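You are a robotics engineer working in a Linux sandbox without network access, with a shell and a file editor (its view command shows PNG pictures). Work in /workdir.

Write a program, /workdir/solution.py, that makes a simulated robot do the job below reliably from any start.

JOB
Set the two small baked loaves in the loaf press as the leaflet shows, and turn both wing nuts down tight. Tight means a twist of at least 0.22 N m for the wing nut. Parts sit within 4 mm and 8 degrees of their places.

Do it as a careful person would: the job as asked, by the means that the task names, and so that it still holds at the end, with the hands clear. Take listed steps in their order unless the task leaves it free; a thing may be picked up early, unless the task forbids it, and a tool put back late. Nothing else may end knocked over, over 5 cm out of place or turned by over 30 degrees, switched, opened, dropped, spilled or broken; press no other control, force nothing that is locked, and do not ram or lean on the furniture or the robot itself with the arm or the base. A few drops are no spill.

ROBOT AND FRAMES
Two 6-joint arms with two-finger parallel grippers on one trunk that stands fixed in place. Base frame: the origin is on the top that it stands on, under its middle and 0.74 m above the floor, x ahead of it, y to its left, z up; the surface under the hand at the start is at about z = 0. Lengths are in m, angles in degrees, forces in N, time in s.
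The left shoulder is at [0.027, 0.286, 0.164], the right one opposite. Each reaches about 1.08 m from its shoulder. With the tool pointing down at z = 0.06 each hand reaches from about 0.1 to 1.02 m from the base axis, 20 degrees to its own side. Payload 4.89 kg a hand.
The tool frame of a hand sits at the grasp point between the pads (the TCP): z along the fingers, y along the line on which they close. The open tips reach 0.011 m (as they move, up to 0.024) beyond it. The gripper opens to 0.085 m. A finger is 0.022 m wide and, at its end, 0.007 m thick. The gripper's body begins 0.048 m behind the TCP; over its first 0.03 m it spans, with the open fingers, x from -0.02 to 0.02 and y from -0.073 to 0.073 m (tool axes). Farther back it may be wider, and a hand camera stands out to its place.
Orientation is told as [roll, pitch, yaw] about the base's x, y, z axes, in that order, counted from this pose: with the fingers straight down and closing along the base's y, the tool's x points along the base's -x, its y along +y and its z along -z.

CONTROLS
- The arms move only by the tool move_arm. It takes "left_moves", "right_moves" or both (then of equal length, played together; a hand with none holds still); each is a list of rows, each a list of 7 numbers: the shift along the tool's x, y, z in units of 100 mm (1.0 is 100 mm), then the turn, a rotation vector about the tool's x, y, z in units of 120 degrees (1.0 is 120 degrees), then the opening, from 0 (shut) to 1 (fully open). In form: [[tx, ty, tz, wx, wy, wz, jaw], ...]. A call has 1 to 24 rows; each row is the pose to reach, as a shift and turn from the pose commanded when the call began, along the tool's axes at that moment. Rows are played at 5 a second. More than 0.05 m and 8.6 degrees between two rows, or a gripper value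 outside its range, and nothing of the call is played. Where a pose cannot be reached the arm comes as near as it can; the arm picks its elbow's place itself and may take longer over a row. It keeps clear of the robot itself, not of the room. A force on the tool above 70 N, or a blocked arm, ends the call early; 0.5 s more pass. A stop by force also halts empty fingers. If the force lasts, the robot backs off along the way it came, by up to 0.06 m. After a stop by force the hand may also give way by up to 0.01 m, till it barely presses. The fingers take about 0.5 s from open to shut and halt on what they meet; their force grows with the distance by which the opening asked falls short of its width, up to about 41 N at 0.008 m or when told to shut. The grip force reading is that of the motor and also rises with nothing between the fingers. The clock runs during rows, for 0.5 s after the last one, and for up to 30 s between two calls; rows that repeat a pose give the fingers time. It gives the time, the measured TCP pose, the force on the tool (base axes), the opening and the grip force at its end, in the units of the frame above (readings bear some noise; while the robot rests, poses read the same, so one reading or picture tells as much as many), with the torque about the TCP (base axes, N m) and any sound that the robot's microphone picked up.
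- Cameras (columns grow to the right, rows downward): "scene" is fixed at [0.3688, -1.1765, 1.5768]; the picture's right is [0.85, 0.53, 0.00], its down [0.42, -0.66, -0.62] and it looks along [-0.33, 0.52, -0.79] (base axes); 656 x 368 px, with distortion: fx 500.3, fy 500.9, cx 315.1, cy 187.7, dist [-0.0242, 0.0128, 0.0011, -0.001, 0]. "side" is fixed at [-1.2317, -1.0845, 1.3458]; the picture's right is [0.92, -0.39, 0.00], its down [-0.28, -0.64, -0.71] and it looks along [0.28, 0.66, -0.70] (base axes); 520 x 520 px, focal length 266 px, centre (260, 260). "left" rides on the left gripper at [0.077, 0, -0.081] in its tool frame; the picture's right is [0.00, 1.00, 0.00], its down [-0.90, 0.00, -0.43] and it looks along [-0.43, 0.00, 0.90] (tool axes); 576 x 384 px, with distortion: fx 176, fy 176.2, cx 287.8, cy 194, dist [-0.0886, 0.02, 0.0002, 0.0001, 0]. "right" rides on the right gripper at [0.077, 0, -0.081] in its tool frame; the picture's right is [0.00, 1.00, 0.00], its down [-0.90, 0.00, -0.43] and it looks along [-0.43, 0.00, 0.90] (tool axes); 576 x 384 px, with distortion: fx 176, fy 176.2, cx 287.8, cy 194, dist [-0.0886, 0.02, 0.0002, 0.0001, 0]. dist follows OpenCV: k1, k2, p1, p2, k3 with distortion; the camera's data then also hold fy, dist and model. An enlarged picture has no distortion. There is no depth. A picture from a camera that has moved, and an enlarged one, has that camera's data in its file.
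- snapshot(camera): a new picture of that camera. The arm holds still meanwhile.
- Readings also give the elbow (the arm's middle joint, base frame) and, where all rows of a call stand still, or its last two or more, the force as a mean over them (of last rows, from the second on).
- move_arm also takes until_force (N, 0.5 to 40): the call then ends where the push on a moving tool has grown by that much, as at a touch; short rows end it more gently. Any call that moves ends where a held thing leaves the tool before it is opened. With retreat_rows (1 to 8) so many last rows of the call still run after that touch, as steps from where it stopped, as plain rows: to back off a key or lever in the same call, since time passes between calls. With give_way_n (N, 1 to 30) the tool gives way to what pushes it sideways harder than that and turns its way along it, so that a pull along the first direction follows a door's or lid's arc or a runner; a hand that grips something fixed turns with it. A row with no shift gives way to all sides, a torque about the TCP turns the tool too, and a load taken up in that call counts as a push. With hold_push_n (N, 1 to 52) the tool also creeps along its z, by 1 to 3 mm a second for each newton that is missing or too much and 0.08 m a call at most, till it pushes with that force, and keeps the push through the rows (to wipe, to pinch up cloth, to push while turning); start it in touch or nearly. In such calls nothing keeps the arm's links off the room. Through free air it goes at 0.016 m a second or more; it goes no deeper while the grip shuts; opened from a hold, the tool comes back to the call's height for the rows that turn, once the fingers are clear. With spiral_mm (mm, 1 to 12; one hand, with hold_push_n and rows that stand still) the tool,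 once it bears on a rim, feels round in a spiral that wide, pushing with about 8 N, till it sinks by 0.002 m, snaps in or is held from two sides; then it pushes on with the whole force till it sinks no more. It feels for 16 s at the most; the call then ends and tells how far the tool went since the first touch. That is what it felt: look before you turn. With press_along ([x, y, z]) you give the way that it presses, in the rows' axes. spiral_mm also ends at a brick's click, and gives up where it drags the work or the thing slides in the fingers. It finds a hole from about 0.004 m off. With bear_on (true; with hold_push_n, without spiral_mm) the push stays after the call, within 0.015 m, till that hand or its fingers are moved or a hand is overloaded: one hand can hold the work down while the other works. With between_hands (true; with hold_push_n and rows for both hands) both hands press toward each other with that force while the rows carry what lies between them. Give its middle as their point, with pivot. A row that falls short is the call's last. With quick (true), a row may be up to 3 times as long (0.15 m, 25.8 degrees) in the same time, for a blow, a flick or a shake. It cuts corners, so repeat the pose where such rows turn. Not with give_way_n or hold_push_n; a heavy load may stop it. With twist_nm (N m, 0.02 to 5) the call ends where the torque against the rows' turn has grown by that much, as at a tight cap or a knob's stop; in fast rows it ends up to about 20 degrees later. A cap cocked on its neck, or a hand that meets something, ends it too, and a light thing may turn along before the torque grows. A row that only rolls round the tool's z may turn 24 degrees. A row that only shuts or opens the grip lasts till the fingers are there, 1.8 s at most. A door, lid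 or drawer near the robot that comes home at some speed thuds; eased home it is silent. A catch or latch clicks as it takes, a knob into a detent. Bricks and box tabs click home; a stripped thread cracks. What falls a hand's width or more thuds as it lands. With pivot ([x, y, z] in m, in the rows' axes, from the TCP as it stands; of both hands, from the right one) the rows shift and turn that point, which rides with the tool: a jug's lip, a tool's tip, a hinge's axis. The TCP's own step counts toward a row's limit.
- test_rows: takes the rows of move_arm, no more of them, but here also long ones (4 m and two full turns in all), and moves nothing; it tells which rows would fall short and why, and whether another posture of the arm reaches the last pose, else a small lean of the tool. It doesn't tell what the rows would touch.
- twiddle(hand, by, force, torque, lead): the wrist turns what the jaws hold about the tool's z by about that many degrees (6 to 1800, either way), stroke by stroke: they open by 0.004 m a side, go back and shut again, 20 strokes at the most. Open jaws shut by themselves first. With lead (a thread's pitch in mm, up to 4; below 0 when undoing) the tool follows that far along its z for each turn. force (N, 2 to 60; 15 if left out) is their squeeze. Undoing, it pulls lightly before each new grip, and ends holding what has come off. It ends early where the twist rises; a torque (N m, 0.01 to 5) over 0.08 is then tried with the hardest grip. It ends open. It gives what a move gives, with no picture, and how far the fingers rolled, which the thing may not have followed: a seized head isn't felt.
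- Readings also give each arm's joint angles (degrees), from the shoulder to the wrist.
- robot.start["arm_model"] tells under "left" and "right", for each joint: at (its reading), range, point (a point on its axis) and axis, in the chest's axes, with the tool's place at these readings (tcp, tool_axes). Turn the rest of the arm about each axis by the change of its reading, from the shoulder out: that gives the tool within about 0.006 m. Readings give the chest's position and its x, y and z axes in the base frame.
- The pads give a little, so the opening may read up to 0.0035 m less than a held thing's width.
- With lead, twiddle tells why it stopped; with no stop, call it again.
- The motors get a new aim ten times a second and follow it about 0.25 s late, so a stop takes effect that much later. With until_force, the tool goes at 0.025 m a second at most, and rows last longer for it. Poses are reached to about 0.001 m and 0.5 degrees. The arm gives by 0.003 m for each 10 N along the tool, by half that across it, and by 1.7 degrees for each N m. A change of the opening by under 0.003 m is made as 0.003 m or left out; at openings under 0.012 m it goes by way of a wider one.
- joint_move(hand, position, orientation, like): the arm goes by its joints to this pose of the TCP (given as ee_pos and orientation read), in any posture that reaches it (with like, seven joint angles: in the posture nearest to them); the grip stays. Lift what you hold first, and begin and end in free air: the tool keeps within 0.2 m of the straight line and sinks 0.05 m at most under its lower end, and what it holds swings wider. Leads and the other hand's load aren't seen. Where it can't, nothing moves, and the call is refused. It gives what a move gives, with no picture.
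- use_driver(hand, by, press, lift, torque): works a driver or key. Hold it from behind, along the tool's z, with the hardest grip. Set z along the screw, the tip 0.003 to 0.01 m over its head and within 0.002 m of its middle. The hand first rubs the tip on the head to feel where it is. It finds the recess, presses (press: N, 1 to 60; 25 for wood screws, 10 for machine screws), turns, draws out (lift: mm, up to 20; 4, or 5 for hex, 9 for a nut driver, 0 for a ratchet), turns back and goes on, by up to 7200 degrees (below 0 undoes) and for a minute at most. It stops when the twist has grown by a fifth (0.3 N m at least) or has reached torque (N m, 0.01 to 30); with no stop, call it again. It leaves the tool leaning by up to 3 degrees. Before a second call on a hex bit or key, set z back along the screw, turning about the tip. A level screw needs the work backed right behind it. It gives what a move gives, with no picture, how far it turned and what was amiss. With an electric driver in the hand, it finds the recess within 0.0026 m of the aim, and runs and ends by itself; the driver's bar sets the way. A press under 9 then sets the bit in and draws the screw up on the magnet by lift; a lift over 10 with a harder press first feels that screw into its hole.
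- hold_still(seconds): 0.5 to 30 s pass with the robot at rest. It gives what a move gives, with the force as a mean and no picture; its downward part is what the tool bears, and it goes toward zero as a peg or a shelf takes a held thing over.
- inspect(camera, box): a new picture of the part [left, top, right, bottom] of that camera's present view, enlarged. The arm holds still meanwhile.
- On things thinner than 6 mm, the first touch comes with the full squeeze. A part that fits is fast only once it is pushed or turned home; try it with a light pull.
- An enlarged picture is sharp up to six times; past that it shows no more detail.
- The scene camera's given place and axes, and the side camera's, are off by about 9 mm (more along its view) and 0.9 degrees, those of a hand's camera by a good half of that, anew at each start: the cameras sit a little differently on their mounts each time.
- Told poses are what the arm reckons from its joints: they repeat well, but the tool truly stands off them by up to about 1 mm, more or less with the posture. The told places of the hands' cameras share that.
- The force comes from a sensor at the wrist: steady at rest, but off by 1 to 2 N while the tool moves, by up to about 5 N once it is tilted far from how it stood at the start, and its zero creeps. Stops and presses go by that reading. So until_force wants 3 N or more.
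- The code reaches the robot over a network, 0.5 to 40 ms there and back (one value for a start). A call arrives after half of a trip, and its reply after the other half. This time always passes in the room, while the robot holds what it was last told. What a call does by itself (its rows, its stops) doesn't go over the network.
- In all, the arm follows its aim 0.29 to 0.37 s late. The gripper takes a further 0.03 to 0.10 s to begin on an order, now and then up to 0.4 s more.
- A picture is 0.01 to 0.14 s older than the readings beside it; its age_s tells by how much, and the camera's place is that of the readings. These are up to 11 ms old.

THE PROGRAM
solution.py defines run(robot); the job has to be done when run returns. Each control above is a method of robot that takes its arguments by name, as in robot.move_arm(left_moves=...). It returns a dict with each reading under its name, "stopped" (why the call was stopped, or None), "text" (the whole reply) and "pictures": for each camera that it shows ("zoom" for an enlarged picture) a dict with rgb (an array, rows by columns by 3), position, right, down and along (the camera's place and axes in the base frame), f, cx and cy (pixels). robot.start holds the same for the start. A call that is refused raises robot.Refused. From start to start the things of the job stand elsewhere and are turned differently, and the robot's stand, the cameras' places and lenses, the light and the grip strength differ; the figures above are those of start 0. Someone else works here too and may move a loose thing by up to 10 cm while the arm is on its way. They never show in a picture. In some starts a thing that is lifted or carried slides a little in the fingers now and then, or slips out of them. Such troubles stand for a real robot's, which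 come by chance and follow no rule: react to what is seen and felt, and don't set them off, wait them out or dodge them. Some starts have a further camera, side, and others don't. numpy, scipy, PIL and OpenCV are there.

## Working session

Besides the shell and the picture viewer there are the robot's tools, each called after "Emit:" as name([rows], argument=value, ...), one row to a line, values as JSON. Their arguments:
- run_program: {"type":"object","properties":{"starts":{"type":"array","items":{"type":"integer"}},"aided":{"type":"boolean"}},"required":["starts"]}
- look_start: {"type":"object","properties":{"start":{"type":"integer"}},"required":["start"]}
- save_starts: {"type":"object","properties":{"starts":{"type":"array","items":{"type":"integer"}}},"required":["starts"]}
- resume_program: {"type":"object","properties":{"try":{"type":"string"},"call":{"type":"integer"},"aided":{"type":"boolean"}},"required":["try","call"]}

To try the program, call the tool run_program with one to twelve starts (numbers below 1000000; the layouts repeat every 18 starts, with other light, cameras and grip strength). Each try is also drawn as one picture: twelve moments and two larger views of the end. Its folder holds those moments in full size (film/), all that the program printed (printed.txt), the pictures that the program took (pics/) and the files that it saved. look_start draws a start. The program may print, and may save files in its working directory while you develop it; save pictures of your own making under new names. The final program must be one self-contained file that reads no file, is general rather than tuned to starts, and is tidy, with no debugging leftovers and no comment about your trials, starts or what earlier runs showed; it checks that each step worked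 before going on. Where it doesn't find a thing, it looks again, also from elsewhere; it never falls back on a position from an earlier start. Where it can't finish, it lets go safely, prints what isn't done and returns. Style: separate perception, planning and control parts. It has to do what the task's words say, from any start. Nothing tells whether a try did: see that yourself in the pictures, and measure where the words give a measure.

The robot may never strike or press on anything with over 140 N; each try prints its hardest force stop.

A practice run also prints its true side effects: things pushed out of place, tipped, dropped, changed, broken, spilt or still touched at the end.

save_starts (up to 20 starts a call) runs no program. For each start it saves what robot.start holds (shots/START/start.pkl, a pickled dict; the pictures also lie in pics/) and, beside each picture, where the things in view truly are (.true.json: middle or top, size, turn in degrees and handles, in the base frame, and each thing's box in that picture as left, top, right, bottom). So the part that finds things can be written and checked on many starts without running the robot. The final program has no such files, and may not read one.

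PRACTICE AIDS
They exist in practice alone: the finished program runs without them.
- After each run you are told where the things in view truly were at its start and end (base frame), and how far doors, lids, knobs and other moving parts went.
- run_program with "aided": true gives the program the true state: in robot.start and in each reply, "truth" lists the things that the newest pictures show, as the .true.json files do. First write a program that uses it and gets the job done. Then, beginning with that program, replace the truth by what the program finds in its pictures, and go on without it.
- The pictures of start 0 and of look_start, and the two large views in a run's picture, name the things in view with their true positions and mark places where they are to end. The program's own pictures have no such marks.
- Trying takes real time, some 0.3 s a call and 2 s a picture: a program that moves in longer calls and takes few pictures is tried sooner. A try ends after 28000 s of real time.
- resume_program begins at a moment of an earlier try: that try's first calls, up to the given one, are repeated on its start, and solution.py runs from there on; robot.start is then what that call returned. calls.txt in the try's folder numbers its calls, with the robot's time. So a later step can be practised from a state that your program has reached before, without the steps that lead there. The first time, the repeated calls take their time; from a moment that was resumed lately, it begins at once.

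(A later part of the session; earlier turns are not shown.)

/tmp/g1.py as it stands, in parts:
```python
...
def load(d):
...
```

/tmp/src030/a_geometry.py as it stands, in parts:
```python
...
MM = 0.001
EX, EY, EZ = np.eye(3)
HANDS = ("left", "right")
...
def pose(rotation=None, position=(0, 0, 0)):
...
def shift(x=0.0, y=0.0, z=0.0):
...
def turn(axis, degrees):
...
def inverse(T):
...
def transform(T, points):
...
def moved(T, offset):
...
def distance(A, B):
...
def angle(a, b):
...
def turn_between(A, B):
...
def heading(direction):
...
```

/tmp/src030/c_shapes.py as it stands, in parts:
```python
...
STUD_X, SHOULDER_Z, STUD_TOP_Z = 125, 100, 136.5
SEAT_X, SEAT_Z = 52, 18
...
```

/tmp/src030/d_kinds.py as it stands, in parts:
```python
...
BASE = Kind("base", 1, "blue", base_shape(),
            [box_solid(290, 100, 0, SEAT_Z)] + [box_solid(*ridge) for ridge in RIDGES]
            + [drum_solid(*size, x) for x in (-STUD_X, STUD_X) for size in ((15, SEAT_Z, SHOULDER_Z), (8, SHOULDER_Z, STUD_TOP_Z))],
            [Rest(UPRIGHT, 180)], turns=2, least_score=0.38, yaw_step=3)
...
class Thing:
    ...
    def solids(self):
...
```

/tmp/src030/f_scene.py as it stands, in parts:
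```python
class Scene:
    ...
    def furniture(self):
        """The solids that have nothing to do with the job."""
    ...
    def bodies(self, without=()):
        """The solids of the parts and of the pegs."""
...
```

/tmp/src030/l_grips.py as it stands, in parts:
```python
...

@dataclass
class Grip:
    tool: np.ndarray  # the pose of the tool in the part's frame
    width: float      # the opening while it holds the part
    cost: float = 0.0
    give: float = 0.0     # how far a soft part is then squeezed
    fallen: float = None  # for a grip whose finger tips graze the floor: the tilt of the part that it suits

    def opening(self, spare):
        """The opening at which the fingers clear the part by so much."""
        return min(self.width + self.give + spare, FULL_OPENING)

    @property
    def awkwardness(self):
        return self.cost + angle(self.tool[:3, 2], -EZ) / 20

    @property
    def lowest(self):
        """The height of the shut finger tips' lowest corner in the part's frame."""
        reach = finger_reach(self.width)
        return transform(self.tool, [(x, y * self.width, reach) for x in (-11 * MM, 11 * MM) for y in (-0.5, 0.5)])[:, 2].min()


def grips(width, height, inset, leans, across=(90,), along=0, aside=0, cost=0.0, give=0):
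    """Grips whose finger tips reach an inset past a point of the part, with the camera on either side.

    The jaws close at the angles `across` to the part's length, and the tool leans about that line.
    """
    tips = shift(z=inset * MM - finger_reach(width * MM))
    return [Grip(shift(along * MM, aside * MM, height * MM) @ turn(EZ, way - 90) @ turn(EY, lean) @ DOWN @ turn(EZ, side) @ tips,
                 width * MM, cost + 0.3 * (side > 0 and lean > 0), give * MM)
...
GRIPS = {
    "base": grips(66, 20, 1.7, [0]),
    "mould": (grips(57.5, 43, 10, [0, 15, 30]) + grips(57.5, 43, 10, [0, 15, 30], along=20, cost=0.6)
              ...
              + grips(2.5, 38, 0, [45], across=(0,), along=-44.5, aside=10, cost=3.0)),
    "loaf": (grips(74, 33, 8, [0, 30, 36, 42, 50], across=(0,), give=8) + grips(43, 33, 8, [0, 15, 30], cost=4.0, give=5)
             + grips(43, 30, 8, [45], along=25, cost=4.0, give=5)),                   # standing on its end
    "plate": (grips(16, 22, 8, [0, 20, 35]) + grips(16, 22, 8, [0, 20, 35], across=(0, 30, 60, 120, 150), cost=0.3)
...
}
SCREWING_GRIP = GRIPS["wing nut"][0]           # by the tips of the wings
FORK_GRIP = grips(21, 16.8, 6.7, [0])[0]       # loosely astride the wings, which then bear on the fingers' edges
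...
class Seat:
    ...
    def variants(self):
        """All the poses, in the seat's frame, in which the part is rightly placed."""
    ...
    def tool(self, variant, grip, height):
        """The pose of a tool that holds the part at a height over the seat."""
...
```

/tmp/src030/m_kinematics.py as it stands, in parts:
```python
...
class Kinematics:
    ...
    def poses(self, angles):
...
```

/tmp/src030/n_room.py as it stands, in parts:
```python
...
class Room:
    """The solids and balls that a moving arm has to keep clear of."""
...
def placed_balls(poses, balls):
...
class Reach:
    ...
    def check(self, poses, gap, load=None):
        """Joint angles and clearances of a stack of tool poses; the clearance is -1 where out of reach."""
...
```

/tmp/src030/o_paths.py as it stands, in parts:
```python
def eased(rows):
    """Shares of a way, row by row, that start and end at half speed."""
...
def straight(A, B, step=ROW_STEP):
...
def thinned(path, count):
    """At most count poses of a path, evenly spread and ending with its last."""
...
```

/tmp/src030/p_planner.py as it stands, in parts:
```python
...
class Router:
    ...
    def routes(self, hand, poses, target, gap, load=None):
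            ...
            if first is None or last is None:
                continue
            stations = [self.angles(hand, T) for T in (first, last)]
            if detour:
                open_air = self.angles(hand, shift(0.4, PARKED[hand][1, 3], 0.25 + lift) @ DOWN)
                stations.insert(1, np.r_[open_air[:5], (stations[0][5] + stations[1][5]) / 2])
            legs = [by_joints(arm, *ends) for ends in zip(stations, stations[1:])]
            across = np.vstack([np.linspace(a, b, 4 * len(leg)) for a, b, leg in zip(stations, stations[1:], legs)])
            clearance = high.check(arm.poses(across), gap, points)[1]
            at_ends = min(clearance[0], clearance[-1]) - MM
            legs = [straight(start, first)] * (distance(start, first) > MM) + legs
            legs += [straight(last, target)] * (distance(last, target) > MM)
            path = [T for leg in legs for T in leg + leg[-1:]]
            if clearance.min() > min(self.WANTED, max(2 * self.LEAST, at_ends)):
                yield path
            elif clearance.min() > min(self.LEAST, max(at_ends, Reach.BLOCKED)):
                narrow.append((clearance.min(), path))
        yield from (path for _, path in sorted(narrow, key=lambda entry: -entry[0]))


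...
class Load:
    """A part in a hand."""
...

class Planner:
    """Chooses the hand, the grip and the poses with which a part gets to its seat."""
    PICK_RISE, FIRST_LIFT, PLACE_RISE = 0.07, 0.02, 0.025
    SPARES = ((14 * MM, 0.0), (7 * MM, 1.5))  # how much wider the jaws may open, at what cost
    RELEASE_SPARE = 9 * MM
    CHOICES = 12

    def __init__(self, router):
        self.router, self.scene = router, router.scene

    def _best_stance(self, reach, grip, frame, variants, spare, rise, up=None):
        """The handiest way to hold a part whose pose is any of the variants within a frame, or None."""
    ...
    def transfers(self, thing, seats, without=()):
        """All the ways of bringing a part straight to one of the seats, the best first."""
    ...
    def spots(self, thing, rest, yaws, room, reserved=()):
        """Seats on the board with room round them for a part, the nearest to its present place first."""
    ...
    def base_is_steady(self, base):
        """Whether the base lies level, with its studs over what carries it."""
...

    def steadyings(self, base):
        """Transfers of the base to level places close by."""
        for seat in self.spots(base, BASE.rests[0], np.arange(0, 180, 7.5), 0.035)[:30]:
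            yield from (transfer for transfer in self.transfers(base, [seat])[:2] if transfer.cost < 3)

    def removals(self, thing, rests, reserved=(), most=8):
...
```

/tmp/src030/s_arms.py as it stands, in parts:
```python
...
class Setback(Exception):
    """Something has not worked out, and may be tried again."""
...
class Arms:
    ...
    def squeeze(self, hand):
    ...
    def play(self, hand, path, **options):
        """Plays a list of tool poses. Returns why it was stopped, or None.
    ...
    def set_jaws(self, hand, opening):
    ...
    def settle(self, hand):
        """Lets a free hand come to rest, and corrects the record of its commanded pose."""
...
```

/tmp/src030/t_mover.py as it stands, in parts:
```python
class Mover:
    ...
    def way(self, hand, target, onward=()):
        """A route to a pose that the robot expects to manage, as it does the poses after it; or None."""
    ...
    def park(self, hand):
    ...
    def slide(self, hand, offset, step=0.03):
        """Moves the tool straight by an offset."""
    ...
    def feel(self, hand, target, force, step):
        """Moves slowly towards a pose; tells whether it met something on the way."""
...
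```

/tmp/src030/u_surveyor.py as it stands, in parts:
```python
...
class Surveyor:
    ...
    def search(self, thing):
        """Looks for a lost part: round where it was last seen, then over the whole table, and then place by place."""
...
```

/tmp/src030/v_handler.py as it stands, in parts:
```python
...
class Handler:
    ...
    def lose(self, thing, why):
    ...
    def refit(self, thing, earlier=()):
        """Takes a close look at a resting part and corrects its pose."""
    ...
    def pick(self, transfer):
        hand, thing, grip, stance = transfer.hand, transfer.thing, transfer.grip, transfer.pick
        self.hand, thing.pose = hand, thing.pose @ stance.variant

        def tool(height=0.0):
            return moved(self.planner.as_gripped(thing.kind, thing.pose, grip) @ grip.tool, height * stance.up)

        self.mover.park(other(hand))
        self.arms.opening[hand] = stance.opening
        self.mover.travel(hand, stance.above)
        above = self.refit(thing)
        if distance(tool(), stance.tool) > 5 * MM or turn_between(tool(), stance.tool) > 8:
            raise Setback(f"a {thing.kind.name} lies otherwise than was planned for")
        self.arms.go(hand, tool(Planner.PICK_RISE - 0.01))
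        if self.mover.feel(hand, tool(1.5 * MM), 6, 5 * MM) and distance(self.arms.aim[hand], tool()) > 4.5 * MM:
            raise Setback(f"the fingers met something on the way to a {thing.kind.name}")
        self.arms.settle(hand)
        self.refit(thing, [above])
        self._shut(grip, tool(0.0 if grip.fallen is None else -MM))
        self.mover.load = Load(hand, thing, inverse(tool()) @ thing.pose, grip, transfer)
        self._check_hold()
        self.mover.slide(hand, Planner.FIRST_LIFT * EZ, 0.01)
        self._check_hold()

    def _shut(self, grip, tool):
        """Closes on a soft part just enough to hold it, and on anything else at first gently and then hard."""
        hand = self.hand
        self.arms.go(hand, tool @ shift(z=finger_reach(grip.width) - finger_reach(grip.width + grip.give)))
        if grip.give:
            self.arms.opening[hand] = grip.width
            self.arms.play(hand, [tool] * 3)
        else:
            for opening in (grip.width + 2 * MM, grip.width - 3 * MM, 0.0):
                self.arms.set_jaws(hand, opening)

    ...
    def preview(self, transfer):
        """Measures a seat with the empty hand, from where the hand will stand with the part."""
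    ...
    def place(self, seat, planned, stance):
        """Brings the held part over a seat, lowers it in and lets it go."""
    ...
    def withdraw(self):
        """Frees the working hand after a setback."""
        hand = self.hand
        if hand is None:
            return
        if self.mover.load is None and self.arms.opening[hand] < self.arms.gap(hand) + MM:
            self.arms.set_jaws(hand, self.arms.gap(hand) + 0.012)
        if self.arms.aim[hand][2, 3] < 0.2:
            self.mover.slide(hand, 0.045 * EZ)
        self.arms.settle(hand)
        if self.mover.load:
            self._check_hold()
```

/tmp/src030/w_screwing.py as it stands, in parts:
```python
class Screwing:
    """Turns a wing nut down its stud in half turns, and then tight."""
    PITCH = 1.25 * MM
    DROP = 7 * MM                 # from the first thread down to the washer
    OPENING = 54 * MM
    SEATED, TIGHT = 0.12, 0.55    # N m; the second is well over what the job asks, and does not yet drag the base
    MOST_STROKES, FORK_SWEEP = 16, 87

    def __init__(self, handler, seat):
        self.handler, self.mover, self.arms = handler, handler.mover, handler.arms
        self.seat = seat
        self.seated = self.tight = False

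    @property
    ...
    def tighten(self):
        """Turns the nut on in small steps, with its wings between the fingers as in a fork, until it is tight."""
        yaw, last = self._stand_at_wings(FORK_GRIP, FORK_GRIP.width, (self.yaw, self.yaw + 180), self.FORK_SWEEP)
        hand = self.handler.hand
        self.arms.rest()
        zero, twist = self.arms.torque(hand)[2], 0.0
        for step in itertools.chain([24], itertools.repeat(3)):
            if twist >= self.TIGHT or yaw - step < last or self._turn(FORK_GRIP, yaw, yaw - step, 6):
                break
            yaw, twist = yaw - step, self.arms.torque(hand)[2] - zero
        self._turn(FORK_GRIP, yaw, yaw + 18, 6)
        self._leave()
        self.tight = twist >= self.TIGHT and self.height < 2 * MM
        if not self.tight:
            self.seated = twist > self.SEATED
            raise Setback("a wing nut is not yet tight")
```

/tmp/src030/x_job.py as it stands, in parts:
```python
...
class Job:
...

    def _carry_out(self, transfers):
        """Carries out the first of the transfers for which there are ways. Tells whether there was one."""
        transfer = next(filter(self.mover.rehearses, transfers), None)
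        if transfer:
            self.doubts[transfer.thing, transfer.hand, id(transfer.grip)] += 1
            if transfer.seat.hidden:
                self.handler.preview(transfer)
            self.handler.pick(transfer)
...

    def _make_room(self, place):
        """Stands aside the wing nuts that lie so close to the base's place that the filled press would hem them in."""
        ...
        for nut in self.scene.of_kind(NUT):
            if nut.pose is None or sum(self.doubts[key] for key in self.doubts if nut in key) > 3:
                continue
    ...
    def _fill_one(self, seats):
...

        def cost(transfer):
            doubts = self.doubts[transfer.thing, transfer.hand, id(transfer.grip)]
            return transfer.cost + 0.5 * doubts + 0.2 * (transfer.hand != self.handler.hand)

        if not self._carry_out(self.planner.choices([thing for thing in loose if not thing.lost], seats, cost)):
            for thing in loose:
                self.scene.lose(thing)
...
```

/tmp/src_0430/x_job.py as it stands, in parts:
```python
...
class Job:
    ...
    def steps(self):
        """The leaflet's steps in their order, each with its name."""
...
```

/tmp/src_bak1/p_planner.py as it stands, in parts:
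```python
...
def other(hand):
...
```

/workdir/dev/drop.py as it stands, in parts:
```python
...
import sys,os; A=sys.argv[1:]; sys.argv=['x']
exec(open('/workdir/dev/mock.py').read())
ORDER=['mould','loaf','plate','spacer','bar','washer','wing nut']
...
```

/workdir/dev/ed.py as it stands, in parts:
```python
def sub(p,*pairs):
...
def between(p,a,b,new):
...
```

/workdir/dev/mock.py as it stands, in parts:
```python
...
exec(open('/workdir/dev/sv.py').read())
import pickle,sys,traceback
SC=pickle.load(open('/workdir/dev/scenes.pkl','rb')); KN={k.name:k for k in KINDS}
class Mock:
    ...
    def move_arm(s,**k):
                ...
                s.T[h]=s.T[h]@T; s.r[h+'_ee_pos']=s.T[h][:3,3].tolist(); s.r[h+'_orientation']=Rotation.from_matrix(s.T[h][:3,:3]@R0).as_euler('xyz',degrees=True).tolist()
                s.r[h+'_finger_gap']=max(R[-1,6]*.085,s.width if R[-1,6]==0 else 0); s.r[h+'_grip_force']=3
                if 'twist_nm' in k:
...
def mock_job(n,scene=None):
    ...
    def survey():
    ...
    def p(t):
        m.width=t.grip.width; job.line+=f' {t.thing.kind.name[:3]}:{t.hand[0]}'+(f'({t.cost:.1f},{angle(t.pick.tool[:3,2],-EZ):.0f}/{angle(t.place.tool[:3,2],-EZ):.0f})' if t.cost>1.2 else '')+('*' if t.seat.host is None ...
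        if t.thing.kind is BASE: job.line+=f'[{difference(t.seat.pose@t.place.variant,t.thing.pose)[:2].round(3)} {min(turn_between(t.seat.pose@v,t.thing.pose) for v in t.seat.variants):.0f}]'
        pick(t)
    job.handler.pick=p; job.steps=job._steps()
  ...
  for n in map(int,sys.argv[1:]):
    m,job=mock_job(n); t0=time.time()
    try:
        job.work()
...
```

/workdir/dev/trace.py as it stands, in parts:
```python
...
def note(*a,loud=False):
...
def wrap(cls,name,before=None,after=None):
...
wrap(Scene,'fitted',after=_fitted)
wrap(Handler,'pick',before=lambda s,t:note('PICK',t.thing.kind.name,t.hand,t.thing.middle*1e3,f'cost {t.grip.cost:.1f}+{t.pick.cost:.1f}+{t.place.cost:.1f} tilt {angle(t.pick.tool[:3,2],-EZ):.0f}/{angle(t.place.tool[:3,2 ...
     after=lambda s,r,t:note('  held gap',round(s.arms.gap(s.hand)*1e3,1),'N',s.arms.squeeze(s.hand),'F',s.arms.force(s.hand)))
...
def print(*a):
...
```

```bash
cd /workdir && cat > /tmp/e2.py <<'EOF'
exec(open('/workdir/dev/ed.py').read())
sub('src/l_grips.py',
 ('''    fallen: float = None  # for a grip whose finger tips graze the floor: the tilt of the part that it suits
''','''    fallen: float = None  # for a grip whose finger tips graze the floor: the tilt of the part that it suits
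    least_squeeze: float = -np.inf  # the grip force without which it does not bear the part
'''),
 ('''    "base": grips(66, 20, 1.7, [0]),''','''    "base": [replace(grip, least_squeeze=28) for grip in grips(66, 20, 1.7, [0])],'''),
 ('grips(74, 33, 8, [0, 30, 36, 42, 50], across=(0,), give=8) + grips(43, 33, 8, [0, 15, 30], cost=4.0, give=5)',
  'grips(73, 33, 8, [0, 30, 36, 42, 50], across=(0,), give=9) + grips(41, 33, 8, [0, 15, 30], cost=4.0, give=7)'),
 ('grips(43, 30, 8, [45], along=25, cost=4.0, give=5)','grips(41, 30, 8, [45], along=25, cost=4.0, give=7)'),
 ('''SCREWING_GRIP =''','''POST_GRIPS = grips(15, 88, 12, [0, 25, -25, -45], along=STUD_X)
SCREWING_GRIP ='''))
sub('src/p_planner.py',
 ('''            clearance = high.check(arm.poses(across), gap, points)[1]
''','''            clearance = high.check(arm.poses(across), gap, points)[1]
            freeing = np.logical_and.accumulate(clearance > np.maximum.accumulate(clearance) - MM)
            clearance = clearance[freeing.sum() - 1:]  # a tight start is of no matter while the way only gets freer
'''),
 ('''class Planner:
''','''@dataclass
class Drag:
    """A way of leading the base by one of its posts, while its other end trails."""
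    thing: Thing
    hand: str
    grip: Grip
    pick: Stance
    trail: np.ndarray  # the poses that the base would pass if it stayed level on the board

    @property
    def cost(self):
        return self.grip.cost + self.pick.cost

    @property
    def tools(self):
        return shift(z=Planner.FIRST_LIFT) @ self.trail @ self.grip.tool


def trail_towards(T, goal):
    """The level poses of a base that is swung about its rear end towards a goal for its front post, and then drawn up to it."""
    rear = BASE.solids[0].half[0]
    foot, post = transform(T, -rear * EX), transform(goal, STUD_X * MM * EX)
    yaw, pull = heading(T[:3, 0]), max(np.hypot(*(post - foot)[:2]) - rear - STUD_X * MM, 0)
    swung = (heading(post - foot) - yaw + 180) % 360 - 180
    stages = [(share * swung, 0) for share in eased(abs(swung) / 3)] + [(swung, share * pull) for share in eased(pull / 0.015)]
    return np.array([shift(*foot[:2], post[2]) @ turn(EZ, yaw + a) @ shift(x=rear + way) for a, way in [(0, 0)] + stages])


class Planner:
'''),
 ('''    def steadyings(self, base):
        """Transfers of the base to level places close by."""
        for seat in self.spots(base, BASE.rests[0], np.arange(0, 180, 7.5), 0.035)[:30]:
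            yield from (transfer for transfer in self.transfers(base, [seat])[:2] if transfer.cost < 3)
''','''    def level_places(self, base):
        return self.spots(base, BASE.rests[0], np.arange(0, 180, 7.5), 0.035)[:30]

    def lifts(self, base, places):
        """Transfers of the whole base to one of the places."""
        for seat in places:
            yield from (transfer for transfer in self.transfers(base, [seat])[:2] if transfer.cost < 3)

    def drags(self, base, places, cost):
        """Ways of bringing one end of the base towards one of the places; the end with the longer way comes first."""
        outline = np.vstack([BASE.skin[BASE.skin[:, 2] < SEAT_Z * MM] + rise * EZ for rise in (-0.01, 0)])
        room, post = Room(self.scene.furniture() + self.scene.bodies([base]), ()), shift(x=STUD_X * MM)
        for seat in places:
            goal = min(seat.pose @ seat.variants, key=lambda T: turn_between(T, base.pose))
            trails = [(trail_towards(base.pose @ variant, goal @ variant), variant) for variant in BASE.symmetries]
            for trail, variant in sorted(trails, key=lambda entry: -distance(*entry[0][[0, -1]] @ post)):
                gaps = room.clearance(placed_balls(trail, outline), np.zeros(len(outline)), floor=-1.0)
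                if distance(*trail[[0, -1]] @ post) > 0.012 and gaps.min() > min(6 * MM, gaps[0] - MM):
                    yield from sorted(self._drags_along(base, variant, trail), key=cost)

    def _drags_along(self, base, variant, trail):
        for hand, grip in itertools.product(HANDS, POST_GRIPS):
            reach = self.router.reach(hand, [base])
            drag = Drag(base, hand, grip, self._best_stance(reach, grip, base.pose, variant[None], 0.025, self.PICK_RISE), trail)
            if drag.pick and reach.check(np.array([*drag.tools, trail[-1] @ grip.tool]), drag.pick.opening)[1].min() > 5 * MM:
                yield drag
'''))
sub('src/v_handler.py',
 ('''        self.mover.load = Load(hand, thing, inverse(tool()) @ thing.pose, grip, transfer)
''','''        if self.arms.squeeze(hand) < grip.least_squeeze:
            raise Setback(f"the grip is too weak to lift a {thing.kind.name}")
        self.mover.load = Load(hand, thing, inverse(tool()) @ thing.pose, grip, transfer)
'''),
 ('''    def _shut(self, grip, tool):''','''    def drag(self, drag):
        """Raises one end of the base and sets it down at the end of a trail. Where the base then lies has to be seen anew."""
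        hand, tools = drag.hand, drag.tools
        try:
            self.pick(drag)
            if not self.arms.play(hand, straight(self.arms.aim[hand], tools[0], 0.01) + list(tools[1:])):
                drag.thing.pose = drag.trail[-1]
                self.mover.feel(hand, moved(drag.trail[-1] @ drag.grip.tool, -2 * MM * EZ), 7, 3 * MM)
        finally:
            self.mover.load = None
            self.scene.lose(drag.thing)
            self.arms.set_jaws(hand, drag.pick.opening)
        self.mover.slide(hand, Planner.PICK_RISE * EZ, 0.015)
        self.arms.settle(hand)

    def _shut(self, grip, tool):'''),
 ('if self.arms.aim[hand][2, 3] < 0.2:','if self.arms.aim[hand][2, 3] < 0.25:'))
sub('src/w_screwing.py',('SEATED, TIGHT = 0.12, 0.55 ','SEATED, TIGHT = 0.12, 0.5 '),('itertools.repeat(3)','itertools.repeat(2)'))
between('src/x_job.py','    def _carry_out','    def _make_room','''    def _cost(self, plan):
        """The cost of a transfer or a drag, with what speaks against trying the same again and against changing hands."""
        return plan.cost + 0.5 * self.doubts[plan.thing, plan.hand, id(plan.grip)] + 0.2 * (plan.hand != self.handler.hand)

    def _note_try(self, plan):
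        self.doubts[plan.thing, plan.hand, id(plan.grip)] += 1

    def _tries(self, thing):
        return sum(count for (tried, *_), count in self.doubts.items() if tried is thing)

    def _carry_out(self, transfers):
        """Carries out the first of the transfers for which there are ways. Tells whether there was one."""
        transfer = next(filter(self.mover.rehearses, transfers), None)
        if transfer:
            self._note_try(transfer)
            if transfer.seat.hidden:
                self.handler.preview(transfer)
            self.handler.pick(transfer)
            self.handler.place(transfer.seat, transfer.grip, transfer.place)
        return transfer is not None

    def _steady_base(self):
        """Brings a base that overhangs the board onto it: at first as a whole, or else end by end."""
        base = self.scene.base
        if base.lost:
            self.surveyor.search(base)
        tries = self._tries(base)
        if tries < 8 and not self.planner.base_is_steady(base):
            for seat in self.planner.level_places(base)[:1]:
                self._make_room(seat.pose @ seat.variants[0])
            places = self.planner.level_places(base)
            ways = (self._drag_base, self._lift_base) if tries else (self._lift_base, self._drag_base)
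            if any(way(base, places) for way in ways):
                return
        self._make_room(base.pose)
        base.placed = True

    def _lift_base(self, base, places):
        lifted = self._carry_out(itertools.islice(self.planner.lifts(base, places), Planner.CHOICES))
        if lifted:
            self.handler.refit(base)
        return lifted

    def _drag_base(self, base, places):
        for drag in itertools.islice(self.planner.drags(base, places, self._cost), 2 * Planner.CHOICES):
            self.mover.park(other(drag.hand))
            if self.mover.way(drag.hand, drag.pick.above, [drag.pick.tool, *thinned(drag.tools, 10)]):
                self._note_try(drag)
                self.handler.drag(drag)
                return True
        return False

''')
sub('src/x_job.py',('sum(self.doubts[key] for key in self.doubts if nut in key) > 3','self._tries(nut) > 3'),
 ('''
        def cost(transfer):
            doubts = self.doubts[transfer.thing, transfer.hand, id(transfer.grip)]
            return transfer.cost + 0.5 * doubts + 0.2 * (transfer.hand != self.handler.hand)

''',''),('not thing.lost], seats, cost))','not thing.lost], seats, self._cost))'))
sub('dev/trace.py',("wrap(Handler,'pick',before=lambda s,t:note(","wrap(Handler,'pick',before=lambda s,t:note('PICK DRAG',t.hand,t.thing.middle*1e3,round(heading(t.trail[0][:3,0])),'->',t.trail[-1][:3,3]*1e3,round(heading(t.trail[-1][:3,0])),f'cost {t.cost:.1f} tilt {angle(t.pick.tool[:3,2],-EZ):.0f}') if isinstance(t,Drag) else note("))
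sub('dev/mock.py',("        m.width=t.grip.width; job.line+=","""        m.width=t.grip.width
        if isinstance(t,Drag): job.line+=f' DRAG:{t.hand[0]}({t.cost:.1f},{angle(t.pick.tool[:3,2],-EZ):.0f}){t.trail[0][:2,3].round(3)}{heading(t.trail[0][:3,0]):.0f}->{t.trail[-1][:2,3].round(3)}{heading(t.trail[-1][:3,0]):.0f}'; return pick(t)
        job.line+="""),("s.r[h+'_grip_force']=3","s.r[h+'_grip_force']=int(os.environ.get('N',35))"),("import pickle,sys,traceback","import pickle,sys,traceback,os"),
 ("    m,job=mock_job(n); t0=time.time()\n","    m,job=mock_job(n); t0=time.time(); job.steps=job.steps[:int(os.environ.get('STEPS',99))]\n"))
EOF
python3 /tmp/e2.py && python3 dev/build.py && python3 - <<'EOF'
import pickle
SC=pickle.load(open('/workdir/dev/scenes.pkl','rb')); print({n:n%18 for n in SC})
EOF
(N=19 STEPS=2 python3 dev/mock.py 18 19 21 & N=19 STEPS=2 python3 dev/mock.py 26 30 31 33 70; wait)
```

```text
2740 lines
{18: 0, 19: 1, 20: 2, 21: 3, 22: 4, 23: 5, 24: 6, 25: 7, 26: 8, 30: 12, 31: 13, 33: 15, 63: 9, 64: 10, 65: 11, 68: 14, 70: 16, 71: 17, 59: 5}
Setback: the grip is too weak to lift a base.
18  bas:l*[[0.036 0.004] 14] DRAG:r(0.2,10)[0.214 0.012]-99->[0.244 0.01 ]-87 | rows 407 calls 72 cpu 21
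Setback: the grip is too weak to lift a base.
26  bas:r*[[0.056 0.002] 23] DRAG:r(0.1,5)[ 0.194 -0.058]-113->[ 0.25  -0.069]-90 | rows 360 calls 68 cpu 22
Setback: the grip is too weak to lift a base.
30  bas:r*[[ 0.048 -0.001] 17] DRAG:r(0.1,8)[ 0.201 -0.024]-105->[ 0.245 -0.029]-88 | rows 355 calls 67 cpu 21
Setback: the grip is too weak to lift a base.
31  win:l(2.9,0/64)* bas:l*[[ 0.062 -0.009] 29] DRAG:l(0.1,5)[0.188 0.024]118->[0.253 0.042]91 | rows 482 calls 91 cpu 23
Setback: the grip is too weak to lift a base.
   UNFINISHED setting the base level it has been tried too often
19  bas:l*[[0.051 0.004] 84] DRAG:l(0.1,1)[0.219 0.041]2->[ 0.211 -0.012]-19 win:r(3.0,0/64)* DRAG:r(0.1,0)[ 0.211 -0.012]-19->[0.216 0.01 ]-10 DRAG:r(0.2,0)[0.216 0.01 ]-10->[0.215 0.001]-14 win:r(2.7,0/64)* DRAG:r(0.5,25)[0.215 0.001]-14->[ 0.213 -0.006]-17 DRAG:r(0.6,25)[ 0.213 -0.006]-17->[0.216 0.008]-11 | rows 819 calls 165 cpu 63
Setback: the grip is too weak to lift a base.
33  win:l(3.2,0/64)* win:l(2.9,0/64)* bas:l*[[ 0.062 -0.012] 20] DRAG:l(0.1,5)[0.187 0.026]110->[0.244 0.034]87 | rows 545 calls 109 cpu 27
Setback: the grip is too weak to lift a base.
21  bas:l*[[0.047 0.016] 14] DRAG:l(0.1,10)[0.203 0.019]100->[0.24  0.036]85 | rows 384 calls 70 cpu 20
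Setback: the grip is too weak to lift a base.
70  bas:l*[[ 0.045 -0.   ] 17] DRAG:l(0.2,0)[0.225 0.045]-114->[0.267 0.034]-97 | rows 381 calls 70 cpu 16
```

```bash
cd /workdir && cat > /tmp/s2.py <<'EOF'
import sys; sys.argv=['x']
exec(open('/workdir/dev/mock.py').read())
np.set_printoptions(precision=0,suppress=True,linewidth=200)
m,job=mock_job(19); job.surveyor.survey(); P=job.planner; base=job.scene.base
places=P.level_places(base)
outline = np.vstack([BASE.skin[BASE.skin[:, 2] < SEAT_Z * MM] + rise * EZ for rise in (-0.01, 0)])
room, post = Room(P.scene.furniture() + P.scene.bodies([base]), ()), shift(x=STUD_X * MM)
for seat in places[:14]:
    goal = min(seat.pose @ seat.variants, key=lambda T: turn_between(T, base.pose))
    print(goal[:3,3]*1e3,round(heading(goal[:3,0])))
    for v in BASE.symmetries:
        trail=trail_towards(base.pose@v,goal@v); gaps = room.clearance(placed_balls(trail, outline), np.zeros(len(outline)), floor=-1.0)
        print('    ',trail[-1][:3,3]*1e3,round(heading(trail[-1][:3,0])),gaps*1e3,len(list(P._drags_along(base,v,trail))))
EOF
python3 /tmp/s2.py
```

```text
[270.  45.  11.] -83
     [201. -33.  11.] -28 [ 16.  17.  16.  14.  13.  13.  14.  12.  10.   3.  -3.  -9. -12. -12. -12.] 16
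     [267. 154.  11.] 132 [16. 17. 16. 13. 10.  8.  5.  3.  1. -2. -4. -6. -6. -6. -6. -6. -6. -6. -6. -6. -6.] 6
[270.  85.  11.] -83
     [211. -12.  11.] -19 [16. 17. 16. 14. 13. 13. 14. 12. 10.  8.  8.  8.] 16
     [283. 166.  11.] 124 [16. 17. 16. 13. 11.  8.  6.  3.  1. -1. -4. -6. -6. -6. -6. -6. -6. -6. -6. -6. -6. -6. -6. -6.] 6
[270. 105.  11.] 82
     [194. 145.  11.] 42 [16. 15. 14. 13. 14. 14. 16. 19. 22. 26. 30. 30. 30. 30. 30. 30. 30. 30. 30.] 16
     [239. -28.  11.] -149 [ 16.  15.  12.  10.   7.   5.   1.  -9. -17. -17. -19. -19. -19. -19.] 6
[280. 115.  11.] 75
     [217. 156.  11.] 40 [16. 15. 14. 13. 14. 15. 16. 19. 22. 26. 30. 30. 30. 30. 30. 30. 30. 30. 30.] 16
     [231. -13.  11.] -156 [ 16.  15.  12.  10.   8.   5.   3.  -7. -16. -17. -17. -17.] 6
[290.  45.  11.] 90
     [197. 113.  11.] 32 [16. 15. 14. 13. 14. 15. 17. 19. 23. 27. 30. 30. 30. 30.] 16
     [290. -79.  11.] -120 [ 16.  15.  12.  10.   7.   5.   1. -10. -17. -17. -19. -18. -18. -18. -18. -19. -19. -18. -18. -16. -12.  -8.  -8.  -8.] 4
[290.  85.  11.] 90
     [193. 132.  11.] 39 [16. 15. 14. 13. 13. 14. 16. 18. 21. 25. 30. 30. 30. 30. 30. 30. 30.] 16
     [269. -64.  11.] -131 [ 16.  15.  12.  10.   7.   5.  -1. -12. -17. -19. -19. -18. -18. -18. -18. -19. -18. -18. -18. -18.] 4
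[280. 115.  11.] -83
     [216.   8.  11.] -11 [16. 17. 16. 14. 13. 13. 13. 13. 13.] 16
     [297. 175.  11.] 117 [16. 17. 16. 13. 11.  8.  6.  3.  1. -2. -4. -6. -6. -6. -6. -6. -6. -6. -6. -6. -6. -6. -6. -5. -5. -5.] 6
[250. 125.  11.] 90
     [171. 154.  11.] 50 [16. 15. 14. 13. 13. 14. 16. 18. 22. 25. 30. 30. 30. 30. 30. 30. 30. 28. 27. 30. 30.] 12
     [229.  -8.  11.] -158 [ 16.  15.  12.  10.   7.   5.   1.  -9. -14. -14. -14.] 6
[270. 135.  11.] 82
     [200. 169.  11.] 46 [16. 15. 14. 13. 14. 15. 17. 19. 23. 27. 30. 30. 30. 30. 30. 30. 30. 30. 30. 30. 30.] 14
     [225.   2.  11.] -162 [16. 15. 13. 10.  8.  6.  4.  2.  2.  2.] 6
[270. 125.  11.] 90
     [186. 158.  11.] 47 [16. 15. 14. 13. 13. 14. 16. 18. 21. 25. 30. 30. 30. 30. 30. 30. 30. 30. 30. 30. 30.] 14
     [234. -18.  11.] -154 [ 16.  15.  12.  10.   8.   6.   3.  -5. -14. -17. -17. -17. -17.] 6
[270. 145.  11.] -83
     [219.  26.  11.] -4 [16. 17. 16. 15. 15. 15.] 16
     [300. 176.  11.] 116 [16. 17. 15. 13. 10.  8.  5.  3.  0. -2. -4. -6. -6. -6. -6. -6. -6. -6. -6. -6. -6. -6. -6. -5. -5. -5.] 6
[290. 135.  11.] 75
     [229. 173.  11.] 41 [16. 15. 14. 13. 13. 14. 16. 18. 21. 25. 29. 30. 30. 30. 30. 30. 30. 30. 30. 30. 30. 30.] 16
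     [225.   5.  11.] -163 [16. 15. 12. 10.  7.  5.  3.  3.  3.] 6
[280.  15.  11.] -75
     [205. -42.  11.] -31 [ 16.  17.  16.  14.  13.  13.  13.  11.   6.  -1.  -7. -13. -17. -16. -16.] 16
     [249. 135.  11.] 142 [16. 17. 16. 13. 11.  8.  6.  4.  1. -1. -3. -5. -6. -6. -6. -6. -6. -6.] 6
[290.  75.  11.] 82
     [204. 127.  11.] 35 [16. 15. 14. 13. 13. 14. 16. 18. 21. 24. 28. 30. 30. 30. 30. 30.] 16
     [264. -59.  11.] -133 [ 16.  15.  12.  10.   7.   5.  -1. -12. -17. -19. -19. -18. -18. -18. -18. -19. -19. -19. -19.] 4
```

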